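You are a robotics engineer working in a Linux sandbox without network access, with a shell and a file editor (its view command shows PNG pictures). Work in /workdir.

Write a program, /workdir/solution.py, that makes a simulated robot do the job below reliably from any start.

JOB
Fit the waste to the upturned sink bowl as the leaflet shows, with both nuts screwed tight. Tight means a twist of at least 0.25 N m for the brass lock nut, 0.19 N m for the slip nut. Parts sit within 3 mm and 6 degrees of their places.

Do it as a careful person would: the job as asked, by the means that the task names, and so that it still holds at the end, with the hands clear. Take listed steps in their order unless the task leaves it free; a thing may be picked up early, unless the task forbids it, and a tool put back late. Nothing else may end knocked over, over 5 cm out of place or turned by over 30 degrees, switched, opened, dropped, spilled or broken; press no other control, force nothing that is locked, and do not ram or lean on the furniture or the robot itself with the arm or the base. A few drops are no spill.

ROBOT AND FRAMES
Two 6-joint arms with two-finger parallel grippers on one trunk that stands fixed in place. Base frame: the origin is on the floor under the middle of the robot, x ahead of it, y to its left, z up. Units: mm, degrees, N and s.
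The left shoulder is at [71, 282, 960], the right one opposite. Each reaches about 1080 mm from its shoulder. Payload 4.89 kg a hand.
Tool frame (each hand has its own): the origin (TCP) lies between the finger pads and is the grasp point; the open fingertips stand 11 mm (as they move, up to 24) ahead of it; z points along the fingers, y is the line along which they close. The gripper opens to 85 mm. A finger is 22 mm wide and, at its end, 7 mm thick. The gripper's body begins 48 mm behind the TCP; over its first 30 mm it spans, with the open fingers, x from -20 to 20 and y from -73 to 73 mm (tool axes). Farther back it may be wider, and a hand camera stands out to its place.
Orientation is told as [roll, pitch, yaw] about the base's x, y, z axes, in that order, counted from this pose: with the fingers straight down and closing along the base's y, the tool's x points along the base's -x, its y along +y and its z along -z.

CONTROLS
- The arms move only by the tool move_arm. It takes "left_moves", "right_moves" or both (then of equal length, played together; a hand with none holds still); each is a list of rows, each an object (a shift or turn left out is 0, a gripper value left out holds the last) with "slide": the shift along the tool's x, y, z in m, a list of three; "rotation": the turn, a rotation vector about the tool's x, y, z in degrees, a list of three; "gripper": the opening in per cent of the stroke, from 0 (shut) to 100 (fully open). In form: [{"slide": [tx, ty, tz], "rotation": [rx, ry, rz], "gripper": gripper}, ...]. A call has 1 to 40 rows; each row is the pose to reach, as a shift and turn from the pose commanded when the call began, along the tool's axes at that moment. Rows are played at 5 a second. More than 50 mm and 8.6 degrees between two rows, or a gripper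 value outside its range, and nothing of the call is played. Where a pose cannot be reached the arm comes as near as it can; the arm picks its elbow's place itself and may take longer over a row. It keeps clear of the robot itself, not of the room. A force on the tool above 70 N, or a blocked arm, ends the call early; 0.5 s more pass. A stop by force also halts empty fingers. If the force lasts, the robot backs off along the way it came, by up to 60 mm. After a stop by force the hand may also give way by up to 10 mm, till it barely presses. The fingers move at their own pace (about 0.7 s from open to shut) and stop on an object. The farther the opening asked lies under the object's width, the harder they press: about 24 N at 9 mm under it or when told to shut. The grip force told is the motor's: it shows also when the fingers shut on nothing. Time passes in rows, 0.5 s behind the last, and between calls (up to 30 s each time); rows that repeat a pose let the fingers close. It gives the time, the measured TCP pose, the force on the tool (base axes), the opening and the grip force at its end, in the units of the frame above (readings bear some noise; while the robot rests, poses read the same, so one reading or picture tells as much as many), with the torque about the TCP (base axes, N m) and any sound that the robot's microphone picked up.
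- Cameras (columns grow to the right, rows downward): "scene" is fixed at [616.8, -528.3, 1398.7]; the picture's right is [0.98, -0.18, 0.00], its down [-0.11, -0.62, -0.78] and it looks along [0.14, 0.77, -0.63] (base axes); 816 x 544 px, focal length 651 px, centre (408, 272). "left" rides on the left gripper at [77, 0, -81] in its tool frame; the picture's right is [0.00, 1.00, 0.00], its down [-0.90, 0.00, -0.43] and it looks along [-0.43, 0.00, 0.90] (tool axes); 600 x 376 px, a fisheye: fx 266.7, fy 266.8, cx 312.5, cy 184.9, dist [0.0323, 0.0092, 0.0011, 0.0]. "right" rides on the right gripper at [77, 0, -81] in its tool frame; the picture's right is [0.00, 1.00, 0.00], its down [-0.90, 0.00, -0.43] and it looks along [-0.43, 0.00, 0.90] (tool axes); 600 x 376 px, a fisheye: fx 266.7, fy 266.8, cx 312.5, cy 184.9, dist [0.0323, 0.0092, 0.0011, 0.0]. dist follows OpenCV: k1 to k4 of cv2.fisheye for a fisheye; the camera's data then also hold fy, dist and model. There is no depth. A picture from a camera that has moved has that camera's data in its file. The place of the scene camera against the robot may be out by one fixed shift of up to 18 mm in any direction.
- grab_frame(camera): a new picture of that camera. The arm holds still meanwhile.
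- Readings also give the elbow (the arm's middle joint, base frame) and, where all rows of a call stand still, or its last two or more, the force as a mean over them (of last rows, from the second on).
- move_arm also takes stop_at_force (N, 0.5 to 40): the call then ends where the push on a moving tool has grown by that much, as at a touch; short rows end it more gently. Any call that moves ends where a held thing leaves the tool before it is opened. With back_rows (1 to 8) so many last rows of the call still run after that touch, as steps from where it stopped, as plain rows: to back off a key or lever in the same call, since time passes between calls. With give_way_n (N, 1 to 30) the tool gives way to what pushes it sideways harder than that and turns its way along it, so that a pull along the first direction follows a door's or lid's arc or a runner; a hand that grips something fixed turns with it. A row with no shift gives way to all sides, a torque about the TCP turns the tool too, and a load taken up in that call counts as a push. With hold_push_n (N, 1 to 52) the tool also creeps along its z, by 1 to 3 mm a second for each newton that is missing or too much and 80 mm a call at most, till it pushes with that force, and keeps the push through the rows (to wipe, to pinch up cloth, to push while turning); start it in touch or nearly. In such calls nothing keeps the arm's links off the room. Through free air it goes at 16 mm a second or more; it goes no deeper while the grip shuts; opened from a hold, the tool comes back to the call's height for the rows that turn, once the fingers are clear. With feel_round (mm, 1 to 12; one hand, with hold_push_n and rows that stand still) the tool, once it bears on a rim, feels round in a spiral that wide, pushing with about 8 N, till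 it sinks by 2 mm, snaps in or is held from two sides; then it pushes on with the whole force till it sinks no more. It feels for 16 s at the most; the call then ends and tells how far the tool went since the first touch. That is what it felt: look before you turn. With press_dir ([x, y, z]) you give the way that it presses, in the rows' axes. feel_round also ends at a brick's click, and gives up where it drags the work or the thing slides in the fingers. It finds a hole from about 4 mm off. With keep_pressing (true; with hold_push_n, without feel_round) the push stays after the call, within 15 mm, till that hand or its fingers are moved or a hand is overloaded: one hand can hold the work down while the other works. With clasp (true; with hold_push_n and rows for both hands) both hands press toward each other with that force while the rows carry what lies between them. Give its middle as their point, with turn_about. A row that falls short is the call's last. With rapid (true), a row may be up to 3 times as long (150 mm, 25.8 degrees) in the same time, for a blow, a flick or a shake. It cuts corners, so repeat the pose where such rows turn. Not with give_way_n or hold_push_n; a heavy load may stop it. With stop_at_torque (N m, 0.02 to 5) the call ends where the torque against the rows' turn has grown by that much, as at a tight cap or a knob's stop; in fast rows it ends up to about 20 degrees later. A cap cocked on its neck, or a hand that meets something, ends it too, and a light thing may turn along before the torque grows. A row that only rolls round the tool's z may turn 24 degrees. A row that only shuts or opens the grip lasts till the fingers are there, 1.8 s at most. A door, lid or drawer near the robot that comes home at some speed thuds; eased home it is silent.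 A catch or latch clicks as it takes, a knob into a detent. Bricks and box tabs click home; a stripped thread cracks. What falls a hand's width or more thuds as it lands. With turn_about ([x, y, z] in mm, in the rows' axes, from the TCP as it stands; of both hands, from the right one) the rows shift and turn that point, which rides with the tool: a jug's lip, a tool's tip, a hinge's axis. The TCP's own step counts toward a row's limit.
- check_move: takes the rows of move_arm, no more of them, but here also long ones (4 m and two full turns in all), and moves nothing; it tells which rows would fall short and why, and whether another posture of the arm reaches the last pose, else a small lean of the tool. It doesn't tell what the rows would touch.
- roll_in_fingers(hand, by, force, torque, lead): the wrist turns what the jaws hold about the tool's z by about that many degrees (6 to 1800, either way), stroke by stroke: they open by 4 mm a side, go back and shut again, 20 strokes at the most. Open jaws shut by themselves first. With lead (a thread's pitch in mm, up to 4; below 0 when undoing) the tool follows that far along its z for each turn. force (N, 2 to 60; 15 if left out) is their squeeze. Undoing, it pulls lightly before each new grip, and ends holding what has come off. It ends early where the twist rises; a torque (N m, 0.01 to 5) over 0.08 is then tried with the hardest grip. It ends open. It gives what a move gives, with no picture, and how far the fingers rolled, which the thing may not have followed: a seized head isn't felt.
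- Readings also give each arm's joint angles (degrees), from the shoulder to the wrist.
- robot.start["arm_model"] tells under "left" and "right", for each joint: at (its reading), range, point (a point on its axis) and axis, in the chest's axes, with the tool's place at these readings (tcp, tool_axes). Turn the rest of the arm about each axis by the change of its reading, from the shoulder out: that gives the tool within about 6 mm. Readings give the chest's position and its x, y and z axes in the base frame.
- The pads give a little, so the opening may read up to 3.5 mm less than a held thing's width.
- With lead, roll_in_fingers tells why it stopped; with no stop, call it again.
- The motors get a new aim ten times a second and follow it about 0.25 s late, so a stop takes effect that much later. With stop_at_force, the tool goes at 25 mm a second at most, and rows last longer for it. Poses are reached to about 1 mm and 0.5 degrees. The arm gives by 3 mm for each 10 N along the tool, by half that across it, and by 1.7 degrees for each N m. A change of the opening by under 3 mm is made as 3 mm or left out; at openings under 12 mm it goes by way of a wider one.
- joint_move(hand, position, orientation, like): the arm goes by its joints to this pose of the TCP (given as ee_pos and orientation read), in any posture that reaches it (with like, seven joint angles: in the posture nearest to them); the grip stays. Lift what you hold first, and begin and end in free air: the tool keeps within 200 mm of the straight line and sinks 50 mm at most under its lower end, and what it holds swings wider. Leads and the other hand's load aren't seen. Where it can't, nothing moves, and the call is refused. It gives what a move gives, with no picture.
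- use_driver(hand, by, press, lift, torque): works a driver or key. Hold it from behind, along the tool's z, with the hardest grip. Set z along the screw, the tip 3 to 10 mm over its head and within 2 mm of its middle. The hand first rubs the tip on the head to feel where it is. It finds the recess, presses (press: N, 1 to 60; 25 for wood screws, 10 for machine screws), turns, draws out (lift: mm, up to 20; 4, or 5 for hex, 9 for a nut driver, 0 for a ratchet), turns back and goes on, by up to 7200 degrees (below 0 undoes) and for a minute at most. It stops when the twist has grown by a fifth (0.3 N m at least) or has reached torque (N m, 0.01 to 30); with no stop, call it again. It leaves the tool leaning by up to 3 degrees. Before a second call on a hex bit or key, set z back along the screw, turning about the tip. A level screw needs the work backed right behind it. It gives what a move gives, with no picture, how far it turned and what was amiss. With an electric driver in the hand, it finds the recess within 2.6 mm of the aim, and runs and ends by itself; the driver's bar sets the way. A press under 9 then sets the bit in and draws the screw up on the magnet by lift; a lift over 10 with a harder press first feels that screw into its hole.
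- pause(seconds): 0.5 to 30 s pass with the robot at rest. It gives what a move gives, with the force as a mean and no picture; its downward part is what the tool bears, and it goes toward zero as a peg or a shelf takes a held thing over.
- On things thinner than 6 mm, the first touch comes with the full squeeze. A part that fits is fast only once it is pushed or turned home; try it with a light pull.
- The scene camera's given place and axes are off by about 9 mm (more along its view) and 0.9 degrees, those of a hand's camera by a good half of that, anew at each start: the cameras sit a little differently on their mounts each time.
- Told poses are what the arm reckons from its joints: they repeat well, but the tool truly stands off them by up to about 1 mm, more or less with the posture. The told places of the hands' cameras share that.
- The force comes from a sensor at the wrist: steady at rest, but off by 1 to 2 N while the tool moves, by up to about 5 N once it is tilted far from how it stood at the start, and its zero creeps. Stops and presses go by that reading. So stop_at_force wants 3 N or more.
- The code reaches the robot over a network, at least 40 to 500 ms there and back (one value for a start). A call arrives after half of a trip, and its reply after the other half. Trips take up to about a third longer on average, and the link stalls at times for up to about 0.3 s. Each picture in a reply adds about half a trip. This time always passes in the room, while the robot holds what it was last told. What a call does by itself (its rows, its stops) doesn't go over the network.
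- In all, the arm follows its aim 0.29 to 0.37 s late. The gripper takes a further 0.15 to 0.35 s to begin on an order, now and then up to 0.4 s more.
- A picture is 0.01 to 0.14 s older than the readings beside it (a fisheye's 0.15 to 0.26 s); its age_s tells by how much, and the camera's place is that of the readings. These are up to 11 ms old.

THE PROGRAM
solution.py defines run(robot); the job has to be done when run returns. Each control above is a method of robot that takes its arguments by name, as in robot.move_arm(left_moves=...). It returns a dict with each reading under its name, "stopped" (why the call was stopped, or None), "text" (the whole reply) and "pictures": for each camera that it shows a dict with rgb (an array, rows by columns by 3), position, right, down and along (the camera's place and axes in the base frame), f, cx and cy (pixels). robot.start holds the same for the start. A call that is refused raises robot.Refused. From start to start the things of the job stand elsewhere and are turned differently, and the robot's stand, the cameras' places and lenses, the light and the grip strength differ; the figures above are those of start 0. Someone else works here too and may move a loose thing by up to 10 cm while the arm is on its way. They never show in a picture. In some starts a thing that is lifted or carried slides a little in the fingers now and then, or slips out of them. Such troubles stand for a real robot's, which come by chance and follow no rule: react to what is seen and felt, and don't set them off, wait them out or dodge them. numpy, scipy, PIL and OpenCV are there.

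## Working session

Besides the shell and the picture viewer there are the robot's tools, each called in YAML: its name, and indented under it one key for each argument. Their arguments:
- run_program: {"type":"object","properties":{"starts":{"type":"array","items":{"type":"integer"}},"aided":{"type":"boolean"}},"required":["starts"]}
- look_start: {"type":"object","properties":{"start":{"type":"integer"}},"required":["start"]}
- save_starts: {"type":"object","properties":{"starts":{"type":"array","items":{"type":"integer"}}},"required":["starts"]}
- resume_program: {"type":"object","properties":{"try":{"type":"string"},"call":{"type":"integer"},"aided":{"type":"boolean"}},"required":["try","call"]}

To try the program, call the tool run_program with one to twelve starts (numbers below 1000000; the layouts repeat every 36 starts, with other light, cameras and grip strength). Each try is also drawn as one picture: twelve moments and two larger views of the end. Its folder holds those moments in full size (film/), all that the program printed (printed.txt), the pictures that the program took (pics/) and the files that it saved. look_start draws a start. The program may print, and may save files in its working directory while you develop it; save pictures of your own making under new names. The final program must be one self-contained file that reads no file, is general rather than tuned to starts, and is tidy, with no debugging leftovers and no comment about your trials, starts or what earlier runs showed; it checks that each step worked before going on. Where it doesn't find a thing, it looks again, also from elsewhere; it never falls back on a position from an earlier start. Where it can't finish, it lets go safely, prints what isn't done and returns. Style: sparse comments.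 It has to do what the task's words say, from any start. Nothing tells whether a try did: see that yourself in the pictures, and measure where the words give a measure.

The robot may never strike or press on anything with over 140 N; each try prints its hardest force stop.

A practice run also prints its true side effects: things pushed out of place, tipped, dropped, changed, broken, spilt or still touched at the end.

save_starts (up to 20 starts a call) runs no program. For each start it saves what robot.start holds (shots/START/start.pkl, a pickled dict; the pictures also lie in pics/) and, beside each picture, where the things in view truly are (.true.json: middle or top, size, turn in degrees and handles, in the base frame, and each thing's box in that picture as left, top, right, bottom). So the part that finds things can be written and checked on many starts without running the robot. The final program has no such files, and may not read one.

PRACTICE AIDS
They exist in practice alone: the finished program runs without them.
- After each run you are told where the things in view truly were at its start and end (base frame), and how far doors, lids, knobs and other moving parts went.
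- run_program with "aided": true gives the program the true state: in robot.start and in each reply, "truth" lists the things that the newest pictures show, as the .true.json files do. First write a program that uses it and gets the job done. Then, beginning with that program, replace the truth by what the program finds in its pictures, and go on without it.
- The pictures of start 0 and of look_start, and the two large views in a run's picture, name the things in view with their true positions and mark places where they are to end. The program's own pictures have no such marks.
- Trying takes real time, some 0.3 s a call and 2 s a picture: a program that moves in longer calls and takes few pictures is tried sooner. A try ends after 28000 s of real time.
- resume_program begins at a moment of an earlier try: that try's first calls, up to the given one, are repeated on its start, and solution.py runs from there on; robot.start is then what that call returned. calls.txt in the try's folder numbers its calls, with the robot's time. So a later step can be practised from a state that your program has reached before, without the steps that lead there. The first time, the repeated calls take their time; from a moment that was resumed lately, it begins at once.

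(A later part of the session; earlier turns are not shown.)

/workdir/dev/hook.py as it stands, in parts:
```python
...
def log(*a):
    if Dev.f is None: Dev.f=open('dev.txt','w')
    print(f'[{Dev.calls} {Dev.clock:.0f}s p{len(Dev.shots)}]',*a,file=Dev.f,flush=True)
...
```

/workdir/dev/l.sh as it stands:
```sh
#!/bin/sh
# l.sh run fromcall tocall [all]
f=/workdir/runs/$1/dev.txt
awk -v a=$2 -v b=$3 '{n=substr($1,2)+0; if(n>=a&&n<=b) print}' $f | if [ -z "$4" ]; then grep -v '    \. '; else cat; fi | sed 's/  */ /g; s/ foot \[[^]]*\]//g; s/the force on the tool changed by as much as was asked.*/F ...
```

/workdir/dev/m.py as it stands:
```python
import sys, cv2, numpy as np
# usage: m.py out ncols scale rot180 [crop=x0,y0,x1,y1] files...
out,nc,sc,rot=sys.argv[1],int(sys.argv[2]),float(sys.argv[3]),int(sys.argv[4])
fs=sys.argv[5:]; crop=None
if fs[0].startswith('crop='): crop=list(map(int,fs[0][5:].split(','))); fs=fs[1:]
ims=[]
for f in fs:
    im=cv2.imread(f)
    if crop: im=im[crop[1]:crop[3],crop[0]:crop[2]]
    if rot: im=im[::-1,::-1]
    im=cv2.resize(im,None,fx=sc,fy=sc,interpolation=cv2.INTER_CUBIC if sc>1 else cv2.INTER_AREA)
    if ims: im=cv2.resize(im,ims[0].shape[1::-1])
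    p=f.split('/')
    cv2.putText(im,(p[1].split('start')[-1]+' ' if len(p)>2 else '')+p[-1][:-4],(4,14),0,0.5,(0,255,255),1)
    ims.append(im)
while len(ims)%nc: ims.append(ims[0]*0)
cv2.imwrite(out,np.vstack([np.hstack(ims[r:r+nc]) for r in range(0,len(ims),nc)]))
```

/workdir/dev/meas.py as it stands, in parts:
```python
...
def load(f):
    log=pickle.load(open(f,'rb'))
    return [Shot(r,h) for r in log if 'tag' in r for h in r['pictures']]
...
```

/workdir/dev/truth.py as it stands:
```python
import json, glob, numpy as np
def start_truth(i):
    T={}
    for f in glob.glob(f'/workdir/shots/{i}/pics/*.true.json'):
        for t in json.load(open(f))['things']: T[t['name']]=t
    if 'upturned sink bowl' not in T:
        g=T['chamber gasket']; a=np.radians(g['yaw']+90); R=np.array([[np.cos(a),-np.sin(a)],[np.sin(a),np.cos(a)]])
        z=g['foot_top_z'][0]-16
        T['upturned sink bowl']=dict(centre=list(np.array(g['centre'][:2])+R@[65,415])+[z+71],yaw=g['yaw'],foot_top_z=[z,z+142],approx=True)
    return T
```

run_program:
  starts: [5,7,8,9,10,12,14,16]
  aided: true

```text
start 5: the program ran to its end; ended at 820 s after 349 calls; force stops 0; side effects: none; picture: runs/027_start5/film.png
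truly, at the start (base frame, mm): rubber seal middle [755.0, 215.0, 765.0], turned -104.0 degrees; fibre ring middle [895.0, 181.0, 764.0], turned -104.0 degrees; pressure cup middle [861.0, -231.0, 769.0], turned -97.0 degrees; flanged washer middle [616.0, -107.0, 757.0], turned -46.0 degrees; tail pipe middle [828.0, -325.0, 780.0], turned -16.0 degrees; brass lock nut middle [648.0, -237.0, 752.0], turned 97.0 degrees; slip nut middle [752.0, -229.0, 756.0], turned -8.0 degrees; chamber gasket middle [698.0, -412.0, 765.0], turned -97.0 degrees; gasket board middle [772.0, -421.0, 755.0], turned -97.0 degrees; knurled hub nut middle [610.0, -638.0, 758.0], turned -97.0 degrees; ring board middle [825.0, 198.0, 755.0], turned -104.0 degrees; upturned sink bowl middle [813.0, -8.0, 818.0], turned -97.0 degrees; splash guard middle [852.0, -431.0, 774.0], turned -97.0 degrees
truly, at the end (base frame, mm): rubber seal middle [814.0, -8.0, 815.0], turned -112.0 degrees; fibre ring middle [813.0, -8.0, 818.0], turned -112.0 degrees; pressure cup middle [814.0, -7.0, 840.0], turned -80.0 degrees; flanged washer middle [616.0, -107.0, 757.0], turned -46.0 degrees; tail pipe middle [828.0, -325.0, 780.0], turned -16.0 degrees; brass lock nut middle [769.0, -106.0, 775.0], turned 140.0 degrees; slip nut middle [752.0, -229.0, 756.0], turned -8.0 degrees
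Trying again: test.
Trying again: test.
Trying again: no hand can get at the lock nut.
Trying again: the lock nut is not to be found.
Trying again: no hand can get at the lock nut.
Trying again: no hand can get at the lock nut.
Trying again: no hand can get at the lock nut.
Stopped because no hand can get at the lock nut. Not fitted: lock nut, flanged washer, tail pipe, slip nut.

start 7: the program ran to its end; ended at 501 s after 187 calls; force stops 0; side effects: none; picture: runs/027_start7/film.png
truly, at the start (base frame, mm): rubber seal middle [785.0, 111.0, 763.0], turned -88.0 degrees; fibre ring middle [929.0, 117.0, 762.0], turned -88.0 degrees; pressure cup middle [946.0, -304.0, 766.0], turned -92.0 degrees; flanged washer middle [730.0, -14.0, 754.0], turned 69.0 degrees; tail pipe middle [825.0, -271.0, 777.0], turned 172.0 degrees; brass lock nut middle [739.0, -239.0, 750.0], turned -84.0 degrees; slip nut middle [815.0, -354.0, 753.0], turned 121.0 degrees; chamber gasket middle [799.0, -498.0, 763.0], turned -92.0 degrees; gasket board middle [874.0, -501.0, 753.0], turned -92.0 degrees; knurled hub nut middle [731.0, -731.0, 756.0], turned -92.0 degrees
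truly, at the end (base frame, mm): rubber seal middle [880.0, -86.0, 813.0], turned -76.0 degrees; fibre ring middle [879.0, -86.0, 816.0], turned -83.0 degrees; pressure cup middle [895.0, -189.0, 801.0], turned -70.0 degrees; flanged washer middle [730.0, -14.0, 754.0], turned 69.0 degrees; tail pipe middle [825.0, -271.0, 777.0], turned 172.0 degrees; brass lock nut middle [739.0, -239.0, 750.0], turned -84.0 degrees; slip nut middle [815.0, -354.0, 753.0], turned 121.0 degrees
Trying again: test.
solution.py:1001: UserWarning: Gimbal lock detected. Setting third angle to zero since it is not possible to uniquely determine all angles.
  pose = hand.pose_for(thing.frame @ inv(held.frame))
Trying again: no hand can get at the pressure cup.
Trying again: no hand can get at the pressure cup.
Trying again: no hand can get at the pressure cup.
Trying again: no hand can get at the pressure cup.
Stopped because no hand can get at the pressure cup. Not fitted: pressure cup, lock nut, flanged washer, tail pipe, slip nut.

start 8: the program ran to its end; ended at 1209 s after 516 calls; force stops 0; side effects: none; picture: runs/027_start8/film.png
truly, at the start (base frame, mm): rubber seal middle [750.0, 242.0, 756.0], turned -91.0 degrees; fibre ring middle [894.0, 238.0, 755.0], turned -91.0 degrees; pressure cup middle [914.0, -196.0, 759.0], turned -82.0 degrees; flanged washer middle [961.0, -306.0, 747.0], turned -5.0 degrees; tail pipe middle [674.0, -49.0, 770.0], turned -53.0 degrees; brass lock nut middle [769.0, -177.0, 743.0], turned -83.0 degrees; slip nut middle [680.0, -177.0, 746.0], turned 2.0 degrees; chamber gasket middle [780.0, -404.0, 756.0], turned -88.0 degrees
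truly, at the end (base frame, mm): rubber seal middle [833.0, 11.0, 803.0], turned -115.0 degrees; fibre ring middle [833.0, 12.0, 806.0], turned -115.0 degrees; pressure cup middle [833.0, 12.0, 829.0], turned -72.0 degrees; tail pipe middle [833.0, 12.0, 915.0], turned 121.0 degrees; brass lock nut middle [833.0, 12.0, 855.0], turned -42.0 degrees; slip nut middle [833.0, 12.0, 879.0], turned 2.0 degrees
Trying again: test.
Trying again: test.
Trying again: test.
Trying again: test.
Trying again: test.

start 9: the program ran to its end; ended at 1369 s after 589 calls; force stops 0; side effects: none; picture: runs/027_start9/film.png
truly, at the start (base frame, mm): rubber seal middle [664.0, 312.0, 766.0], turned -95.0 degrees; fibre ring middle [808.0, 299.0, 765.0], turned -95.0 degrees; pressure cup middle [838.0, -95.0, 770.0], turned -83.0 degrees; flanged washer middle [960.0, -173.0, 757.0], turned 68.0 degrees; tail pipe middle [784.0, -197.0, 781.0], turned -15.0 degrees; brass lock nut middle [707.0, -84.0, 753.0], turned -69.0 degrees; slip nut middle [707.0, -186.0, 757.0], turned -3.0 degrees; upturned sink bowl middle [778.0, 93.0, 819.0], turned -85.0 degrees; ring board middle [736.0, 305.0, 756.0], turned -95.0 degrees; chamber gasket middle [752.0, -326.0, 766.0], turned -85.0 degrees
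truly, at the end (base frame, mm): rubber seal middle [782.0, 94.0, 814.0], turned -123.0 degrees; fibre ring middle [782.0, 94.0, 817.0], turned -122.0 degrees; pressure cup middle [781.0, 93.0, 839.0], turned -137.0 degrees; tail pipe middle [781.0, 95.0, 925.0], turned 69.0 degrees; brass lock nut middle [781.0, 94.0, 866.0], turned -45.0 degrees; slip nut middle [781.0, 94.0, 890.0], turned -28.0 degrees
Trying again: test.
Trying again: test.
Trying again: test.
Trying again: the flanged washer does not go on.
Trying again: test.
Trying again: test.

start 10: the program ran to its end; ended at 812 s after 332 calls; force stops 0; side effects: none; picture: runs/027_start10/film.png
truly, at the start (base frame, mm): rubber seal middle [773.0, 18.0, 756.0], turned -99.0 degrees; fibre ring middle [915.0, -5.0, 755.0], turned -99.0 degrees; pressure cup middle [844.0, -462.0, 760.0], turned -104.0 degrees; flanged washer middle [860.0, -359.0, 748.0], turned -39.0 degrees; tail pipe middle [745.0, -378.0, 771.0], turned 150.0 degrees; brass lock nut middle [662.0, -354.0, 743.0], turned -103.0 degrees; slip nut middle [644.0, -432.0, 747.0], turned -130.0 degrees; chamber gasket middle [679.0, -579.0, 756.0], turned -101.0 degrees
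truly, at the end (base frame, mm): rubber seal middle [820.0, -182.0, 807.0], turned -82.0 degrees; fibre ring middle [819.0, -181.0, 810.0], turned -72.0 degrees; pressure cup middle [803.0, -289.0, 793.0], turned -86.0 degrees; flanged washer middle [860.0, -359.0, 748.0], turned -39.0 degrees; tail pipe middle [745.0, -378.0, 771.0], turned 150.0 degrees; brass lock nut middle [662.0, -354.0, 743.0], turned -103.0 degrees; slip nut middle [644.0, -432.0, 747.0], turned -130.0 degrees
Trying again: test.
Trying again: no hand can get at the pressure cup.
Trying again: the pressure cup is not to be found.
Trying again: no hand can get at the pressure cup.
solution.py:1001: UserWarning: Gimbal lock detected. Setting third angle to zero since it is not possible to uniquely determine all angles.
  pose = hand.pose_for(thing.frame @ inv(held.frame))
Trying again: no hand can get at the pressure cup.
Trying again: no hand can get at the pressure cup.
Stopped because no hand can get at the pressure cup. Not fitted: pressure cup, lock nut, flanged washer, tail pipe, slip nut.

start 12: the program ran to its end; ended at 999 s after 437 calls; force stops 0; side effects: none; picture: runs/027_start12/film.png
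truly, at the start (base frame, mm): rubber seal middle [754.0, 30.0, 763.0], turned -98.0 degrees; fibre ring middle [896.0, 9.0, 762.0], turned -98.0 degrees; pressure cup middle [834.0, -456.0, 767.0], turned 2.0 degrees; flanged washer middle [660.0, -172.0, 754.0], turned -148.0 degrees; tail pipe middle [734.0, -461.0, 778.0], turned -101.0 degrees; brass lock nut middle [726.0, -360.0, 750.0], turned 98.0 degrees; slip nut middle [636.0, -443.0, 754.0], turned 170.0 degrees; chamber gasket middle [669.0, -599.0, 763.0], turned -101.0 degrees; ring board middle [825.0, 19.0, 753.0], turned -98.0 degrees; upturned sink bowl middle [810.0, -203.0, 816.0], turned -101.0 degrees
truly, at the end (base frame, mm): rubber seal middle [811.0, -203.0, 811.0], turned -121.0 degrees; fibre ring middle [810.0, -203.0, 814.0], turned -67.0 degrees; pressure cup middle [811.0, -203.0, 836.0], turned 13.0 degrees; flanged washer middle [811.0, -202.0, 888.0], turned -111.0 degrees; tail pipe middle [1038.0, -589.0, 763.0], turned -20.0 degrees; brass lock nut middle [811.0, -203.0, 863.0], turned -112.0 degrees; slip nut middle [636.0, -443.0, 754.0], turned 170.0 degrees
Trying again: test.
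Trying again: test.
Trying again: test.
Trying again: no hand can get at the tail pipe.
Trying again: no hand can get at the tail pipe.
Trying again: no hand can get at the tail pipe.
Trying again: no hand can get at the tail pipe.
Stopped because no hand can get at the tail pipe. Not fitted: tail pipe, slip nut.

start 14: the program ran to its end; ended at 1763 s after 753 calls; force stops 0; side effects: none; picture: runs/027_start14/film.png
truly, at the start (base frame, mm): rubber seal middle [711.0, 440.0, 755.0], turned -73.0 degrees; fibre ring middle [849.0, 482.0, 754.0], turned -73.0 degrees; pressure cup middle [931.0, 27.0, 759.0], turned -82.0 degrees; flanged washer middle [678.0, 109.0, 747.0], turned -88.0 degrees; tail pipe middle [828.0, 21.0, 770.0], turned 13.0 degrees; brass lock nut middle [749.0, 41.0, 742.0], turned -96.0 degrees; slip nut middle [782.0, -62.0, 746.0], turned -112.0 degrees; chamber gasket middle [822.0, -191.0, 755.0], turned -82.0 degrees; ring board middle [780.0, 461.0, 745.0], turned -73.0 degrees; gasket board middle [896.0, -180.0, 745.0], turned -82.0 degrees; knurled hub nut middle [796.0, -432.0, 748.0], turned -82.0 degrees; splash guard middle [975.0, -168.0, 764.0], turned -82.0 degrees; upturned sink bowl middle [826.0, 229.0, 808.0], turned -82.0 degrees; steel turntable middle [892.0, -418.0, 747.0], turned -82.0 degrees; grind ring middle [993.0, -312.0, 754.0], turned -82.0 degrees
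truly, at the end (base frame, mm): rubber seal middle [827.0, 229.0, 804.0], turned -96.0 degrees; fibre ring middle [869.0, 377.0, 740.0], turned -72.0 degrees; pressure cup middle [931.0, 27.0, 759.0], turned -82.0 degrees; flanged washer middle [678.0, 109.0, 747.0], turned -88.0 degrees; tail pipe middle [828.0, 21.0, 770.0], turned 13.0 degrees; brass lock nut middle [749.0, 41.0, 742.0], turned -96.0 degrees; slip nut middle [782.0, -62.0, 746.0], turned -112.0 degrees
Trying again: test.
Trying again: the fibre ring cannot be gripped.
Trying again: the fibre ring cannot be gripped.
Trying again: the fibre ring cannot be gripped.
Trying again: the fibre ring cannot be gripped.
Stopped because the fibre ring cannot be gripped. Not fitted: fibre ring, pressure cup, lock nut, flanged washer, tail pipe, slip nut.

start 16: the program ran to its end; ended at 564 s after 231 calls; force stops 0; side effects: none; picture: runs/027_start16/film.png
truly, at the start (base frame, mm): rubber seal middle [429.0, 91.0, 762.0], turned -32.0 degrees; fibre ring middle [505.0, 214.0, 761.0], turned -32.0 degrees; pressure cup middle [895.0, -13.0, 765.0], turned -40.0 degrees; flanged washer middle [789.0, -59.0, 753.0], turned -32.0 degrees; tail pipe middle [600.0, -97.0, 776.0], turned 25.0 degrees; brass lock nut middle [746.0, -126.0, 749.0], turned -62.0 degrees; slip nut middle [816.0, -200.0, 752.0], turned -92.0 degrees; ring board middle [467.0, 152.0, 752.0], turned -32.0 degrees; upturned sink bowl middle [659.0, 54.0, 815.0], turned -32.0 degrees; sink waste leaflet middle [788.0, 260.0, 876.0], turned -32.0 degrees
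truly, at the end (base frame, mm): rubber seal middle [660.0, 54.0, 810.0], turned -43.0 degrees; fibre ring middle [660.0, 55.0, 813.0], turned -112.0 degrees; pressure cup middle [763.0, 32.0, 799.0], turned -53.0 degrees; flanged washer middle [789.0, -59.0, 753.0], turned -32.0 degrees; tail pipe middle [600.0, -97.0, 776.0], turned 25.0 degrees; brass lock nut middle [746.0, -126.0, 749.0], turned -62.0 degrees; slip nut middle [816.0, -200.0, 752.0], turned -92.0 degrees
Trying again: test.
solution.py:1001: UserWarning: Gimbal lock detected. Setting third angle to zero since it is not possible to uniquely determine all angles.
  pose = hand.pose_for(thing.frame @ inv(held.frame))
Trying again: no hand can get at the pressure cup.
Trying again: no hand can get at the pressure cup.
Trying again: no hand can get at the pressure cup.
Trying again: no hand can get at the pressure cup.
Trying again: the left arm falls short.
Trying again: the left arm falls short.
Trying again: the left arm falls short.
Stopped because the left arm falls short. Not fitted: pressure cup, lock nut, flanged washer, tail pipe, slip nut.
Trying again: the left arm falls short.
Trying again: the left arm falls short.
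The hands may not be clear, because the left arm falls short.
```

```bash
cd /workdir; for d in runs/027_*; do echo $d; grep -E 'DROP|UNDO|< find ' $d/dev.txt | awk '!s[$0]++' | cut -c1-170 | head -12; done; python dev/m.py /tmp/m.png 3 1 0 $(for s in 5 7 10 12 14 16; do ls runs/027_start$s/film/* | tail -2 | head -1; done); ls runs/027_start5/film | tail -3
```

```text
runs/027_start10
[108 286s p31] < find pressure cup q0.85 foot [ 777.28 -478.51  738.68] tilt 0.1 | err [-0.7  0.5  0.2] true z 738 tilt 0 yaw -102 4s
[118 307s p34] DROP pressure cup row 18 of 30 foot [ -14. -104.  144.]
[151 384s p48] < find pressure cup q0.56 foot [ 810.02 -272.2   777.66] tilt 172.1 | err [ 10.   16.6 -36.6] true z 734 tilt 49 yaw -86 12s
[203 504s p72] < find SETBACK the pressure cup is not to be found
[233 567s p86] < find pressure cup q0.58 foot [ 809.9  -272.49  775.41] tilt 173.3 | err [  8.8  14.9 -38.9] true z 734 tilt 49 yaw -86 11s
[264 643s p100] < find pressure cup q0.64 foot [ 804.47 -274.93  780.81] tilt 132.3 | err [  4.1  29.7 -26.7] true z 734 tilt 49 yaw -86 11s
[299 727s p116] < find pressure cup q0.57 foot [ 769.56 -182.46  787.99] tilt 134.1 | err [-48.4 110.3 -20. ] true z 734 tilt 49 yaw -86 14s
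[330 802s p130] < find pressure cup q0.59 foot [ 809.75 -272.57  777.54] tilt 173.0 | err [  9.3  16.  -36.8] true z 734 tilt 49 yaw -86 12s
runs/027_start12
[179 464s p43] DROP lock nut row 12 of 23 foot [-39. -73. 144.]
[195 495s p50] < find lock nut q0.98 foot [ 779.12 -413.08  745.51] tilt 0.7 | err [ 0.1 -0.   0.5] true z 745 tilt 0 yaw -83 4s
[280 700s p58] UNDO lock nut [-0.43, -0.43, -0.42, -0.39, -0.42, -0.4, -0.36, -0.31, -0.33, -0.34]
[302 737s p63] DROP flanged washer row 10 of 21 foot [-70.  14. 131.]
[318 764s p70] < find flanged washer q0.77 foot [681.54 -75.65 745.52] tilt 1.2 | err [21.7 96.5  0.7] true z 745 tilt 0 yaw -148 2s
[354 833s p81] DROP tail pipe row 26 of 29 foot [ -1.   0. 172.]
[371 865s p88] < find tail pipe q0.74 foot [1046.25 -558.98  765.15] tilt 94.6 | err [-0.9 -0.9 -0.5] true z 734 tilt 93 yaw -20 2s
[388 898s p95] < find tail pipe q0.75 foot [1045.94 -559.02  765.56] tilt 94.3 | err [-1.2 -0.9  0.1] true z 734 tilt 93 yaw -20 2s
[404 929s p102] < find tail pipe q0.72 foot [1046.14 -559.08  765.15] tilt 94.3 | err [-1.1 -1.  -0.3] true z 734 tilt 93 yaw -20 2s
[419 959s p109] < find tail pipe q0.72 foot [1046.41 -558.96  765.04] tilt 94.3 | err [-0.8 -0.9 -0.4] true z 734 tilt 93 yaw -20 2s
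[434 990s p116] < find tail pipe q0.72 foot [1046.53 -559.24  764.75] tilt 94.1 | err [-0.8 -1.1 -0.5] true z 734 tilt 93 yaw -20 2s
runs/027_start14
[71 205s p21] DROP fibre ring row 17 of 26 foot [  6.  69. 166.]
[87 238s p28] < find fibre ring q0.96 foot [845.43 374.49 759.16] tilt 23.0 | err [0.4 0.9 0.1] true z 737 tilt 23 yaw -85 10s
[109 290s p38] < find fibre ring q0.92 foot [869.3  377.28 738.27] tilt 0.2 | err [ 0.3  0.3 -0.7] true z 737 tilt 1 yaw -72 10s
[127 332s p46] < find fibre ring q0.94 foot [869.21 377.57 738.43] tilt 0.5 | err [ 0.2  0.6 -0.6] true z 737 tilt 1 yaw -72 10s
[146 375s p54] < find fibre ring q0.93 foot [869.02 377.39 738.62] tilt 0.4 | err [ 0.   0.4 -0.4] true z 737 tilt 1 yaw -72 11s
[164 416s p62] < find fibre ring q0.92 foot [869.22 377.29 738.58] tilt 0.2 | err [ 0.2  0.3 -0.4] true z 737 tilt 1 yaw -72 10s
[182 458s p70] < find fibre ring q0.92 foot [869.17 377.21 738.61] tilt 0.5 | err [ 0.2  0.2 -0.4] true z 737 tilt 1 yaw -72 10s
[200 499s p78] < find fibre ring q0.93 foot [869.39 377.45 738.47] tilt 0.3 | err [ 0.4  0.4 -0.5] true z 737 tilt 1 yaw -72 10s
[224 554s p88] < find fibre ring q0.94 foot [868.98 377.55 738.13] tilt 0.7 | err [-0.   0.6 -0.9] true z 737 tilt 1 yaw -72 10s
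[246 603s p98] < find fibre ring q0.93 foot [869.06 377.2  738.62] tilt 0.2 | err [ 0.1  0.2 -0.4] true z 737 tilt 1 yaw -72 11s
[264 644s p106] < find fibre ring q0.93 foot [869.26 377.31 738.23] tilt 0.1 | err [ 0.3  0.3 -0.8] true z 737 tilt 1 yaw -72 11s
[282 686s p114] < find fibre ring q0.91 foot [869.22 377.05 738.87] tilt 0.7 | err [ 0.2  0.1 -0.1] true z 737 tilt 1 yaw -72 11s
runs/027_start16
[111 315s p31] DROP pressure cup row 15 of 25 foot [ 79. -22. 160.]
[131 358s p40] < find pressure cup q0.64 foot [677.5   23.22 789.96] tilt 128.6 | err [-68.7  -7.7 -22.4] true z 729 tilt 50 yaw -53 5s
[150 399s p49] < find pressure cup q0.55 foot [673.22  19.72 792.03] tilt 130.3 | err [-73.8 -15.9 -20.9] true z 729 tilt 50 yaw -53 6s
[165 431s p56] < find pressure cup q0.59 foot [748.55  35.91 787.54] tilt 129.8 | err [-30.6   7.2 -25.2] true z 729 tilt 50 yaw -53 4s
[184 475s p65] < find pressure cup q0.68 foot [680.52  23.04 784.02] tilt 122.9 | err [-64.9  -4.9 -26.6] true z 729 tilt 50 yaw -53 6s
[207 532s p74] < find SETBACK the left arm falls short
runs/027_start5
[107 293s p31] DROP pressure cup row 11 of 26 foot [  25. -118.  110.]
[123 323s p38] < find pressure cup q0.92 foot [ 854.51 -172.33  748.12] tilt 0.2 | err [ 0.4 -0.4  0.6] true z 747 tilt 0 yaw -99 4s
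[143 359s p47] < find pressure cup q0.93 foot [ 843.04 -230.63  748.16] tilt 0.2 | err [ 1.  -0.7  0.7] true z 747 tilt 0 yaw -94 4s
[174 423s p56] DROP lock nut row 24 of 29 foot [ -8. -11. 161.]
[190 453s p63] < find lock nut q0.60 foot [ 777.92 -103.78  752.5 ] tilt 27.1 | err [  7.3   3.8 -18.1] true z 735 tilt 65 yaw 140 4s
[243 574s p87] < find SETBACK the lock nut is not to be found
[259 609s p94] < find lock nut q0.60 foot [ 777.9  -103.66  752.71] tilt 27.2 | err [  7.3   4.  -17.8] true z 735 tilt 65 yaw 140 4s
[294 693s p110] < find lock nut q0.59 foot [ 777.77 -103.93  752.77] tilt 25.4 | err [  7.3   3.6 -17.7] true z 735 tilt 65 yaw 140 14s
[332 781s p126] < find lock nut q0.58 foot [ 776.05 -103.47  755.79] tilt 23.4 | err [  5.6   3.9 -14.6] true z 735 tilt 65 yaw 140 15s
[347 811s p133] < find lock nut q0.61 foot [ 777.92 -104.42  748.48] tilt 17.1 | err [  8.3   2.9 -21.7] true z 735 tilt 65 yaw 140 4s
runs/027_start7
[107 318s p29] DROP pressure cup row 17 of 26 foot [ 20. -64. 160.]
[123 350s p36] < find pressure cup q0.69 foot [ 892.49 -173.26  790.97] tilt 125.4 | err [ -5.3  33.  -22.5] true z 741 tilt 55 yaw -70 4s
[138 384s p43] < find pressure cup q0.69 foot [ 892.63 -173.35  790.77] tilt 125.5 | err [ -5.1  32.9 -22.7] true z 741 tilt 55 yaw -70 4s
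[153 418s p50] < find pressure cup q0.69 foot [ 892.83 -173.21  790.75] tilt 125.5 | err [ -4.8  33.1 -22.7] true z 741 tilt 55 yaw -70 4s
[168 452s p57] < find pressure cup q0.68 foot [ 892.86 -173.7   791.23] tilt 126.3 | err [ -4.6  32.5 -22.5] true z 741 tilt 55 yaw -70 4s
[184 488s p64] < find pressure cup q0.65 foot [ 892.62 -173.38  790.91] tilt 125.3 | err [ -5.2  32.9 -22.5] true z 741 tilt 55 yaw -70 4s
runs/027_start8
[102 272s p33] < find pressure cup q0.89 foot [ 873.11 -261.22  738.95] tilt 0.1 | err [ 0.1 -0.2  1.5] true z 738 tilt 0 yaw -78 4s
[112 294s p36] DROP pressure cup row 12 of 28 foot [  21. -137.   90.]
[128 326s p43] < find pressure cup q0.89 foot [ 853.89 -162.28  738.44] tilt 0.1 | err [-0.2 -0.3  0.9] true z 738 tilt 0 yaw -74 4s
[163 398s p54] DROP lock nut row 14 of 24 foot [-25. -76. 160.]
[181 444s p61] < find lock nut q0.96 foot [ 728.39 -308.31  738.8 ] tilt 0.3 | err [ 0.4 -0.3  0.8] true z 738 tilt 180 yaw -80 4s
[269 675s p69] UNDO lock nut [-0.41, -0.45, -0.41, -0.37, -0.39, -0.37, -0.37, -0.32, -0.29, -0.25]
[298 736s p76] DROP flanged washer row 24 of 31 foot [ 17. -41. 160.]
[314 764s p83] < find flanged washer q0.82 foot [ 855.91 -107.    739.88] tilt 3.8 | err [ 0.  -0.6  1. ] true z 737 tilt 5 yaw -6 2s
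[356 850s p96] DROP tail pipe row 12 of 23 foot [-68. -26. 140.]
[372 878s p103] < find tail pipe q0.65 foot [720.69 -28.78 759.01] tilt 94.3 | err [-0.1 -0.3  0.6] true z 727 tilt 93 yaw -83 2s
[409 955s p114] DROP slip nut row 11 of 32 foot [ -83. -105.   80.]
[425 985s p121] < find slip nut q0.91 foot [ 731.88 -113.97  738.49] tilt 0.8 | err [-0.   0.1  1. ] true z 738 tilt 0 yaw 4 3s
runs/027_start9
[107 287s p29] DROP pressure cup row 9 of 24 foot [  36. -113.  110.]
[123 318s p36] < find pressure cup q0.90 foot [820.78 -71.75 749.52] tilt 0.1 | err [-0.2  0.2  1. ] true z 748 tilt 0 yaw -136 4s
[161 399s p47] DROP lock nut row 10 of 23 foot [-38. -94. 119.]
[177 429s p54] < find lock nut q0.93 foot [671.68 -20.91 748.89] tilt 0.5 | err [-0.3  0.1  0.9] true z 748 tilt 180 yaw 34 4s
[267 660s p62] UNDO lock nut [-0.44, -0.47, -0.2, -0.16, -0.15, -0.36, -0.37, -0.33, -0.19, -0.35]
[295 718s p69] DROP flanged washer row 24 of 30 foot [ 16. -24. 169.]
[311 746s p76] < find flanged washer q0.78 foot [852.3  -57.8  750.29] tilt 0.7 | err [0.3 0.3 2.4] true z 748 tilt 180 yaw -47 2s
[420 993s p102] DROP tail pipe row 19 of 30 foot [  1. -78. 132.]
[436 1022s p109] < find tail pipe q0.55 foot [668.01 -87.13 769.15] tilt 93.2 | err [ 0.  -0.5  1.3] true z 739 tilt 93 yaw 39 2s
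[480 1115s p122] DROP slip nut row 16 of 35 foot [ -31. -117.  105.]
[496 1144s p129] < find slip nut q0.92 foot [741.18 -52.92 748.37] tilt 0.7 | err [ 0.2  0.2 -0.1] true z 748 tilt 0 yaw 1 3s
[575 1343s p137] UNDO slip nut [-0.36, -0.36, -0.36, -0.33, -0.28, -0.21, -0.27, -0.28, -0.24, -0.23]
09_521s.png
10_683s.png
11_820s.png
```

```bash
cd /workdir && cat dev/see.py | head -40; python - <<'E'
import pickle,cv2,numpy as np
ims=[]
for s,p in ((5,63),(7,36),(10,48),(12,88),(14,38),(16,40)):
    L=pickle.load(open(f'runs/027_start{s}/log.pkl','rb'))['log']
    ims.append(cv2.imdecode(L[p-1]['pic']['rgb'],1)[:, 60:560, ::-1])
cv2.imwrite('/tmp/m.png',np.vstack([np.hstack(ims[:3]),np.hstack(ims[3:])]))
E
W=170 dev/l.sh 027_start14 109 119 all;  W=190 dev/l.sh 027_start16 203 208 all
```

```text
exec(open('/workdir/dev/lib.py').read())
# see.py run size scale idx[:name] ... : crops round the true place of name
D,get=loadrun(sys.argv[1]); size,sc=int(sys.argv[2]),float(sys.argv[3]); L=[]
for a in sys.argv[4:]:
    i,*n=a.split(':'); s=get(int(i)); im=(255*(s.lens['rgb'][:,:,::-1]/255.)**.8).astype(np.uint8)
    if n:
        c=s.project(np.array(s.truth[TN[globals()[n[0]]]]['centre'])) if n[0] else (312,190)
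        im=cv2.getRectSubPix(np.ascontiguousarray(im),(size,size),tuple(map(float,c)))
    im=cv2.resize(im[::-1,::-1],None,fx=sc,fy=sc,interpolation=cv2.INTER_CUBIC if sc>1 else cv2.INTER_AREA); cv2.putText(im,a,(3,14),0,.5,(0,255,255)); L.append(im)
mont(L,'v/a.jpg',min(len(L),max(1,1800//L[0].shape[1])))
[109 290s p38] < identify fibre ring q0.92 tilt 0.2 | err [ 0.3 0.3 -0.7] true z 737 tilt 1 yaw -72 8s
[109 290s p38] < find fibre ring q0.92 tilt 0.2 | err [ 0.3 0.3 -0.7] true z 737 tilt 1 yaw -72 10s
[109 290s p38] < choose_grasp left pose [875. 426. 760. 0. 0. -6.] lean 0 stop None 0.2s
[109 290s p38] > pick ['fibre ring']
[110 302s p38] . l 10 [875.0, 426.9, 824.2] [0.4, -0.1, -6.3] F [0.33, 0.58, -0.03] T [-0.01, 0.04, 0.02] w 84.9 g 0.1 
[111 302s p39] note fibre ring q0.90 tilt 0.2 | err [ 0.1 -0. -1.2] true z 737 tilt 1 yaw -72;
[112 304s p39] . l 3 [875.0, 426.9, 824.3] [0.3, -0.1, -6.3] F [0.18, 0.4, 0.12] T [0.01, 0.05, 0.03] w 27.6 g 0.1 
[113 306s p39] . l 5 [875.0, 426.7, 775.5] [0.3, -0.1, -6.3] F [0.34, 0.44, 0.29] T [0.02, 0.03, 0.0] w 27.6 g 0.2 
[114 306s p40] note fibre ring q0.88 tilt 0.2 | err [-0.2 0. -1.1] true z 737 tilt 1 yaw -72;
[115 308s p40] . l 6 {'stop_at_force': 4} [875.4, 426.8, 769.1] [0.4, 0.0, -6.3] F [-0.2, -0.1, 1.4] T [0.02, 0.03, 0.0] w 27.6 g 0.1 stopped in row 4 (left hand): FSTOP
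[116 308s p41] note fibre ring q0.86 tilt 0.2 | err [-0.1 0.2 -0.7] true z 737 tilt 1 yaw -72;
[116 308s p41] < pick False
[117 311s p41] . l 6 [875.0, 426.7, 846.8] [0.3, -0.1, -6.3] F [0.02, 0.14, -0.13] T [0.0, 0.02, -0.01] w 27.6 g 0.1 
[117 311s p41] > find ['fibre ring']
[118 315s p41] . l 14 [810.6, 226.6, 1012.2] [0.0, -0.1, 11.1] F [0.45, 0.37, -0.2] T [-0.1, 0.06, 0.01] w 34.4 g 0.1 
[203 525s p73] . l 13 [58.5, 652.4, 900.7] [-0.1, 0.0, 128.8] F [0.18, 0.63, 0.26] T [-0.1, 0.01, 0.01] w 84.8 g 0.0 
[204 525s p74] < identify pressure cup q0.09 tilt 128.2 | err [-690.7 664. -18.2] true z 729 tilt 50 yaw -53 2s
[205 530s p74] . l 27 [213.9, 494.1, 1018.1] [-0.2, 0.1, 93.1] F [-0.3, 0.5, 0.4] T [-0.09, -0.02, 0.0] w 34.4 g 0.1 REACH
[206 531s p74] . l 18 [213.2, 493.8, 1018.5] [-0.2, 0.1, 93.1] F [0.1, 0.5, 0.5] T [-0.07, 0.02, 0.0] w 34.4 g 0.0 REACH
[207 532s p74] . l 18 [213.2, 493.8, 1018.5] [-0.2, 0.1, 93.1] F [0.0, 0.6, 0.5] T [-0.09, 0.01, 0.0] w 34.4 g 0.1 REACH
[207 532s p74] < find SETBACK the left arm falls short
[208 534s p74] . l 3 [213.2, 493.8, 1018.5] [-0.2, 0.1, 93.1] F [0.02, 0.72, 0.49] T [-0.1, 0.0, 0.0] w 34.4 g 0.0 
```

View /tmp/m.png

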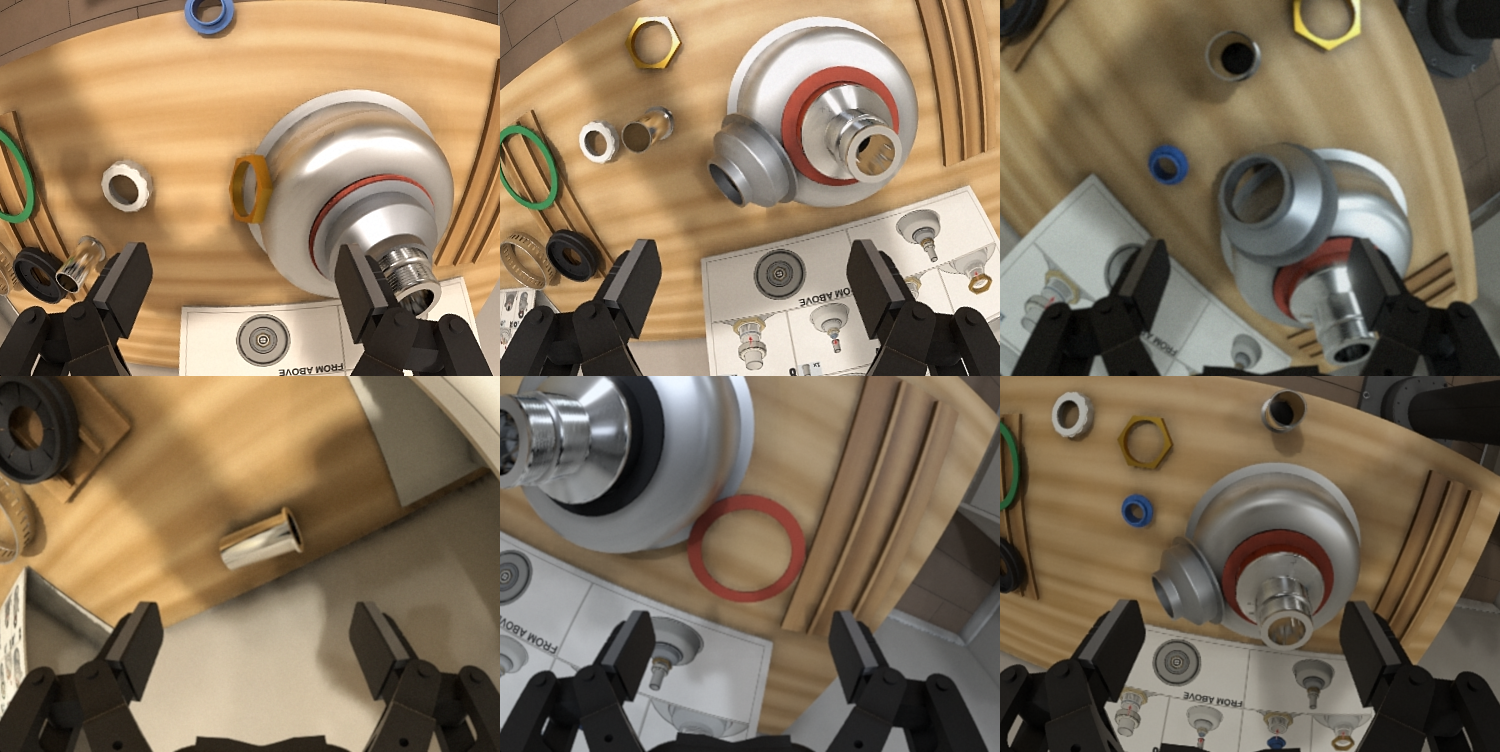

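```bash
cd /workdir && cat dev/lib.py; for s in 5 7 10 16; do grep -E 'DROP|> identify|< identify' runs/027_start$s/dev.txt | grep -v '> identify' | cut -c1-150 | head -9; done; W=150 dev/l.sh 027_start9 311 400 | grep -v 'note sink' | head -60
```

```text
import glob, pickle, sys, json
sys.path.insert(0,'/workdir/dev')
for f in sorted(glob.glob('/workdir/src/*.py')): exec(compile(open(f).read(),f,'exec'))
from truth import start_truth
np.set_printoptions(precision=2,suppress=True,linewidth=200)
TN={BOWL:'upturned sink bowl',SEAL:SEAL,FIBRE:FIBRE,CUP:CUP,LOCK:'brass lock nut',WASHER:WASHER,PIPE:PIPE,SLIP:SLIP,GASKET:'chamber gasket',GUARD:'splash guard'}
def tfoot(T,n):
    t=T.get(TN[n]); return None if t is None else np.r_[t['centre'][:2],t['foot_top_z'][0]-(16 if n in (GASKET,GUARD) else 0)]
def start(i): return pickle.load(open(f'/workdir/shots/{i}/start.pkl','rb'))
def rpose(r,h): return np.r_[r[h+'_ee_pos'],r[h+'_orientation']]
def mont(L,out,nc):
    L=list(L)
    while len(L)%nc: L.append(L[0]*0)
    cv2.imwrite(out,np.vstack([np.hstack(L[i:i+nc]) for i in range(0,len(L),nc)]))
def draw(sh,things,sc=1,others=(),col=(0,255,0),im=None,gamma=1):
    if im is None: im=cv2.resize((255*(sh.lens['rgb'][:,:,::-1]/255.)**gamma).astype(np.uint8),None,fx=sc,fy=sc,interpolation=cv2.INTER_CUBIC)
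    for t in things:
        e=visible_edges(sh,t,others)
        if len(e):
            for u in (sh.project(apply(t.frame,e[:,:3]))+.5)*sc-.5: cv2.circle(im,(int(round(u[0])),int(round(u[1]))),int(sc>2),col,-1)
    return im
ORDER=list(PARTS)
def loadrun(pre):
    D=pickle.load(open(sorted(glob.glob(f'/workdir/runs/{pre}*/log.pkl'),key=len)[0],'rb')); cams={}
    for h,(e,w) in D['cams'].items(): cams[h]=Camera(); cams[h].error=e; cams[h].wood=w
    def get(i):
        e=D['log'][i]; s=Shot(dict(e['pic'],rgb=cv2.imdecode(e['pic']['rgb'],1)),cams[e['side']],e['tool'],e['width']); s.truth=e['truth']; return s
    return D,get
[107 293s p31] DROP pressure cup row 11 of 26 foot [  25. -118.  110.]
[123 323s p38] < identify pressure cup q0.92 foot [ 854.51 -172.33  748.12] tilt 0.2 | err [ 0.4 -0.4  0.6] true z 747 tilt 0 yaw -99 2s
[143 359s p47] < identify pressure cup q0.93 foot [ 843.04 -230.63  748.16] tilt 0.2 | err [ 1.  -0.7  0.7] true z 747 tilt 0 yaw -94 2s
[174 423s p56] DROP lock nut row 24 of 29 foot [ -8. -11. 161.]
[190 453s p63] < identify lock nut q0.60 foot [ 777.92 -103.78  752.5 ] tilt 27.1 | err [  7.3   3.8 -18.1] true z 735 tilt 65 yaw 140 3s
[206 485s p70] < identify lock nut q0.53 foot [ 772.97 -101.8   756.36] tilt 18.5 | err [  4.5   5.7 -13.9] true z 735 tilt 65 yaw 140 2s
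[211 502s p72] < identify lock nut q0.05 foot [934.33 176.59 747.44] tilt 21.9 | err [163.5 282.3 -22.9] true z 735 tilt 65 yaw 140 2s
[222 530s p77] < identify lock nut q0.54 foot [ 773.88 -102.51  755.34] tilt 21.7 | err [  5.2   5.3 -15. ] true z 735 tilt 65 yaw 140 2s
[226 538s p79] < identify lock nut q0.03 foot [ 811.94 -143.34  767.64] tilt 15.6 | err [ 42.9 -36.   -2.5] true z 735 tilt 65 yaw 140 3s
[107 318s p29] DROP pressure cup row 17 of 26 foot [ 20. -64. 160.]
[123 350s p36] < identify pressure cup q0.69 foot [ 892.49 -173.26  790.97] tilt 125.4 | err [ -5.3  33.  -22.5] true z 741 tilt 55 yaw -70 3s
[138 384s p43] < identify pressure cup q0.69 foot [ 892.63 -173.35  790.77] tilt 125.5 | err [ -5.1  32.9 -22.7] true z 741 tilt 55 yaw -70 3s
[153 418s p50] < identify pressure cup q0.69 foot [ 892.83 -173.21  790.75] tilt 125.5 | err [ -4.8  33.1 -22.7] true z 741 tilt 55 yaw -70 3s
[168 452s p57] < identify pressure cup q0.68 foot [ 892.86 -173.7   791.23] tilt 126.3 | err [ -4.6  32.5 -22.5] true z 741 tilt 55 yaw -70 3s
[184 488s p64] < identify pressure cup q0.65 foot [ 892.62 -173.38  790.91] tilt 125.3 | err [ -5.2  32.9 -22.5] true z 741 tilt 55 yaw -70 3s
[108 286s p31] < identify pressure cup q0.85 foot [ 777.28 -478.51  738.68] tilt 0.1 | err [-0.7  0.5  0.2] true z 738 tilt 0 yaw -102 2s
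[118 307s p34] DROP pressure cup row 18 of 30 foot [ -14. -104.  144.]
[134 338s p41] < identify pressure cup q0.49 foot [ 802.41 -278.37  786.36] tilt 127.3 | err [  4.1  27.1 -19.7] true z 734 tilt 49 yaw -86 3s
[138 347s p43] < identify pressure cup q0.40 foot [ 803.42 -182.82  788.2 ] tilt 124.7 | err [-16.5 100.9 -17. ] true z 734 tilt 49 yaw -86 2s
[151 384s p48] < identify pressure cup q0.56 foot [ 810.02 -272.2   777.66] tilt 172.1 | err [ 10.   16.6 -36.6] true z 734 tilt 49 yaw -86 3s
[166 415s p55] < identify pressure cup q0.48 foot [ 797.62 -274.98  780.02] tilt 129.9 | err [  4.4  27.3 -26.8] true z 734 tilt 49 yaw -86 3s
[170 424s p57] < identify pressure cup q0.43 foot [ 801.79 -185.76  795.17] tilt 125.3 | err [-16.3  94.2 -10.3] true z 734 tilt 49 yaw -86 2s
[182 459s p62] < identify pressure cup q0.49 foot [ 803.67 -279.83  781.64] tilt 126.6 | err [  5.8  25.7 -24.2] true z 734 tilt 49 yaw -86 3s
[186 468s p64] < identify pressure cup q0.46 foot [ 767.51 -178.18  782.86] tilt 125.4 | err [-52.5 115.2 -22.6] true z 734 tilt 49 yaw -86 2s
[111 315s p31] DROP pressure cup row 15 of 25 foot [ 79. -22. 160.]
[127 348s p38] < identify pressure cup q0.49 foot [742.02  35.52 792.45] tilt 171.0 | err [-19.9   6.7 -27.8] true z 729 tilt 50 yaw -53 2s
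[131 358s p40] < identify pressure cup q0.64 foot [677.5   23.22 789.96] tilt 128.6 | err [-68.7  -7.7 -22.4] true z 729 tilt 50 yaw -53 1s
[146 390s p47] < identify pressure cup q0.42 foot [743.29  37.02 790.62] tilt 177.2 | err [-18.9   5.7 -29.9] true z 729 tilt 50 yaw -53 3s
[150 399s p49] < identify pressure cup q0.55 foot [673.22  19.72 792.03] tilt 130.3 | err [-73.8 -15.9 -20.9] true z 729 tilt 50 yaw -53 2s
[165 431s p56] < identify pressure cup q0.59 foot [748.55  35.91 787.54] tilt 129.8 | err [-30.6   7.2 -25.2] true z 729 tilt 50 yaw -53 3s
[180 466s p63] < identify pressure cup q0.44 foot [742.19  38.47 792.35] tilt 175.9 | err [-19.8   7.6 -28.1] true z 729 tilt 50 yaw -53 3s
[184 475s p65] < identify pressure cup q0.68 foot [680.52  23.04 784.02] tilt 122.9 | err [-64.9  -4.9 -26.6] true z 729 tilt 50 yaw -53 1s
[199 508s p72] < identify pressure cup q0.49 foot [742.19  35.45 791.53] tilt 172.2 | err [-19.8   6.2 -28.8] true z 729 tilt 50 yaw -53 3s
[311 746s p76] < identify flanged washer q0.78 tilt 0.7 | err [0.3 0.3 2.4] true z 748 tilt 180 yaw -47 1s
[311 746s p76] < find flanged washer q0.78 tilt 0.7 | err [0.3 0.3 2.4] true z 748 tilt 180 yaw -47 2s
[311 746s p76] < choose_grasp right pose [852. -57. 782. -1. 0. 28.] lean 0 stop None 0.2s
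[315 754s p78] < locate_bowl sink bowl q0.77 tilt 0.0 | err [ 0. -0.5 0.7] true z 748 tilt 0 yaw -90
[315 754s p78] > pick ['flanged washer']
[317 758s p79] note flanged washer q0.87 tilt 0.7 | err [1.1 0.5 0.6] true z 748 tilt 180 yaw -47;
[320 762s p80] note flanged washer q0.77 tilt 0.7 | err [1.2 0.4 0.8] true z 748 tilt 180 yaw -47;
[323 767s p81] note flanged washer q0.64 tilt 0.7 | err [0.1 0.4 0.9] true z 748 tilt 180 yaw -47;
[325 771s p81] < pick True
[325 771s p81] > place ['flanged washer']
[327 776s p82] note flanged washer q0.75 tilt 0.2 | err [-0.4 0.1 0.5] true z 909 tilt 180 yaw -74; flanged washer q0.85 tilt 0.5 | err [-1.6 0.3 2.4]
[327 776s p82] held flanged washer q0.85 tilt 0.5 | err [-1.6 0.3 2.4] true z 909 tilt 180 yaw -74 in tool [ 2.66 0.08 31.87]
[329 780s p82] note 143.90737851673748
[330 783s p82] note round 136.32124827265193
[333 787s p83] note flanged washer q0.87 tilt 0.1 | err [-1.5 0.6 2.5] true z 893 tilt 180 yaw -75; flanged washer q0.86 tilt 0.7 | err [-2.1 0.6 3.4]
[333 787s p83] held flanged washer q0.87 tilt 0.1 | err [-1.5 0.6 2.5] true z 893 tilt 180 yaw -75 in tool [ 2.78 0.1 31.86]
[335 791s p83] note 142.70891791639144
[336 794s p83] note round 136.31822300799286
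[339 798s p84] note flanged washer q0.90 tilt 0.1 | err [-1.2 -0.1 3.1] true z 893 tilt 180 yaw -75; flanged washer q0.90 tilt 0.6 | err [-1.7 -0.1 3.
[339 798s p84] held flanged washer q0.90 tilt 0.1 | err [-1.2 -0.1 3.1] true z 893 tilt 180 yaw -75 in tool [ 2.72 0.03 31.86]
[341 801s p84] note 143.2266838490134
[342 805s p84] note round 136.32668384901342
[345 809s p85] note flanged washer q0.90 tilt 0.1 | err [-1.5 -0. 3.5] true z 893 tilt 180 yaw -75; flanged washer q0.90 tilt 0.6 | err [-1.9 -0. 4. ]
[345 809s p85] held flanged washer q0.90 tilt 0.1 | err [-1.5 -0. 3.5] true z 893 tilt 180 yaw -75 in tool [ 2.77 0.1 31.85]
[347 812s p85] note 143.5273190630112
[348 817s p85] note round 136.32272088866057
[351 821s p86] note flanged washer q0.81 tilt 0.1 | err [-0.9 -0.1 2.6] true z 899 tilt 180 yaw -74; flanged washer q0.82 tilt 0.4 | err [-1.1 -0.1 3.
[351 821s p86] held flanged washer q0.81 tilt 0.1 | err [-0.9 -0.1 2.6] true z 899 tilt 180 yaw -74 in tool [ 2.78 0.07 31.85]
[353 825s p86] note 142.93470250747555
[354 828s p86] note round 136.62991758850865
[357 832s p87] note flanged washer q0.81 tilt 0.1 | err [-0.5 -0.8 2.5] true z 892 tilt 180 yaw -39; flanged washer q0.79 tilt 0.8 | err [-1.5 -1.4 4.
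[357 832s p87] held flanged washer q0.81 tilt 0.1 | err [-0.5 -0.8 2.5] true z 892 tilt 180 yaw -39 in tool [ 2.75 0.05 31.84]
[359 836s p87] note 144.4330450614691
[360 843s p87] note round 136.44655430189528
[363 846s p88] note flanged washer q0.80 tilt 0.2 | err [-1.1 -0.1 3.5] true z 899 tilt 180 yaw -75; flanged washer q0.79 tilt 0.8 | err [-2.1 -0. 5. 
[363 846s p88] held flanged washer q0.80 tilt 0.2 | err [-1.1 -0.1 3.5] true z 899 tilt 180 yaw -75 in tool [ 2.78 0.06 31.83]
[365 850s p88] note 144.45368311001403
[366 856s p88] note round 136.36833030957632
[369 860s p89] note flanged washer q0.81 tilt 0.1 | err [-1.7 0.3 2.8] true z 900 tilt 180 yaw -74; flanged washer q0.81 tilt 0.6 | err [-2.2 0.3 3.5]
[369 860s p89] held flanged washer q0.81 tilt 0.1 | err [-1.7 0.3 2.8] true z 900 tilt 180 yaw -74 in tool [ 2.81 0.06 31.82]
[371 864s p89] note 143.13984063307817
[372 882s p89] note round 136.43984063307812
[375 888s p89] < place SETBACK the flanged washer does not go on
[375 888s p89] > set_down ['flanged washer']
[384 909s p91] < locate_bowl sink bowl q0.76 tilt 0.0 | err [ 0.2 -0.2 1. ] true z 748 tilt 0 yaw -94
[384 909s p91] < choose_grasp right pose [853. -57. 780. -1. 0. 28.] lean 0 stop None 0.1s
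[388 915s p93] < locate_bowl sink bowl q0.80 tilt 0.0 | err [ 0.1 -0.2 0.9] true z 748 tilt 0 yaw -94
[388 915s p93] > pick ['flanged washer']
[390 919s p94] note flanged washer q0.82 tilt 0.7 | err [ 0.3 -0.1 1. ] true z 748 tilt 180 yaw -47;
[393 923s p95] note flanged washer q0.77 tilt 0.7 | err [ 0.3 -0.3 1.2] true z 748 tilt 180 yaw -47;
[395 927s p96] note flanged washer q0.64 tilt 0.7 | err [ 0.4 -0.1 1.3] true z 748 tilt 180 yaw -47;
[397 931s p96] < pick True
[397 931s p96] > place ['flanged washer']
[399 936s p97] note flanged washer q0.82 tilt 0.7 | err [-0. -0.2 2. ] true z 909 tilt 179 yaw -59; flanged washer q0.79 tilt 1.2 | err [-0.4 -0.4 2.8
[399 936s p97] held flanged washer q0.82 tilt 0.7 | err [-0. -0.2 2. ] true z 909 tilt 179 yaw -59 in tool [ 1.88 -0.06 33.24]
```

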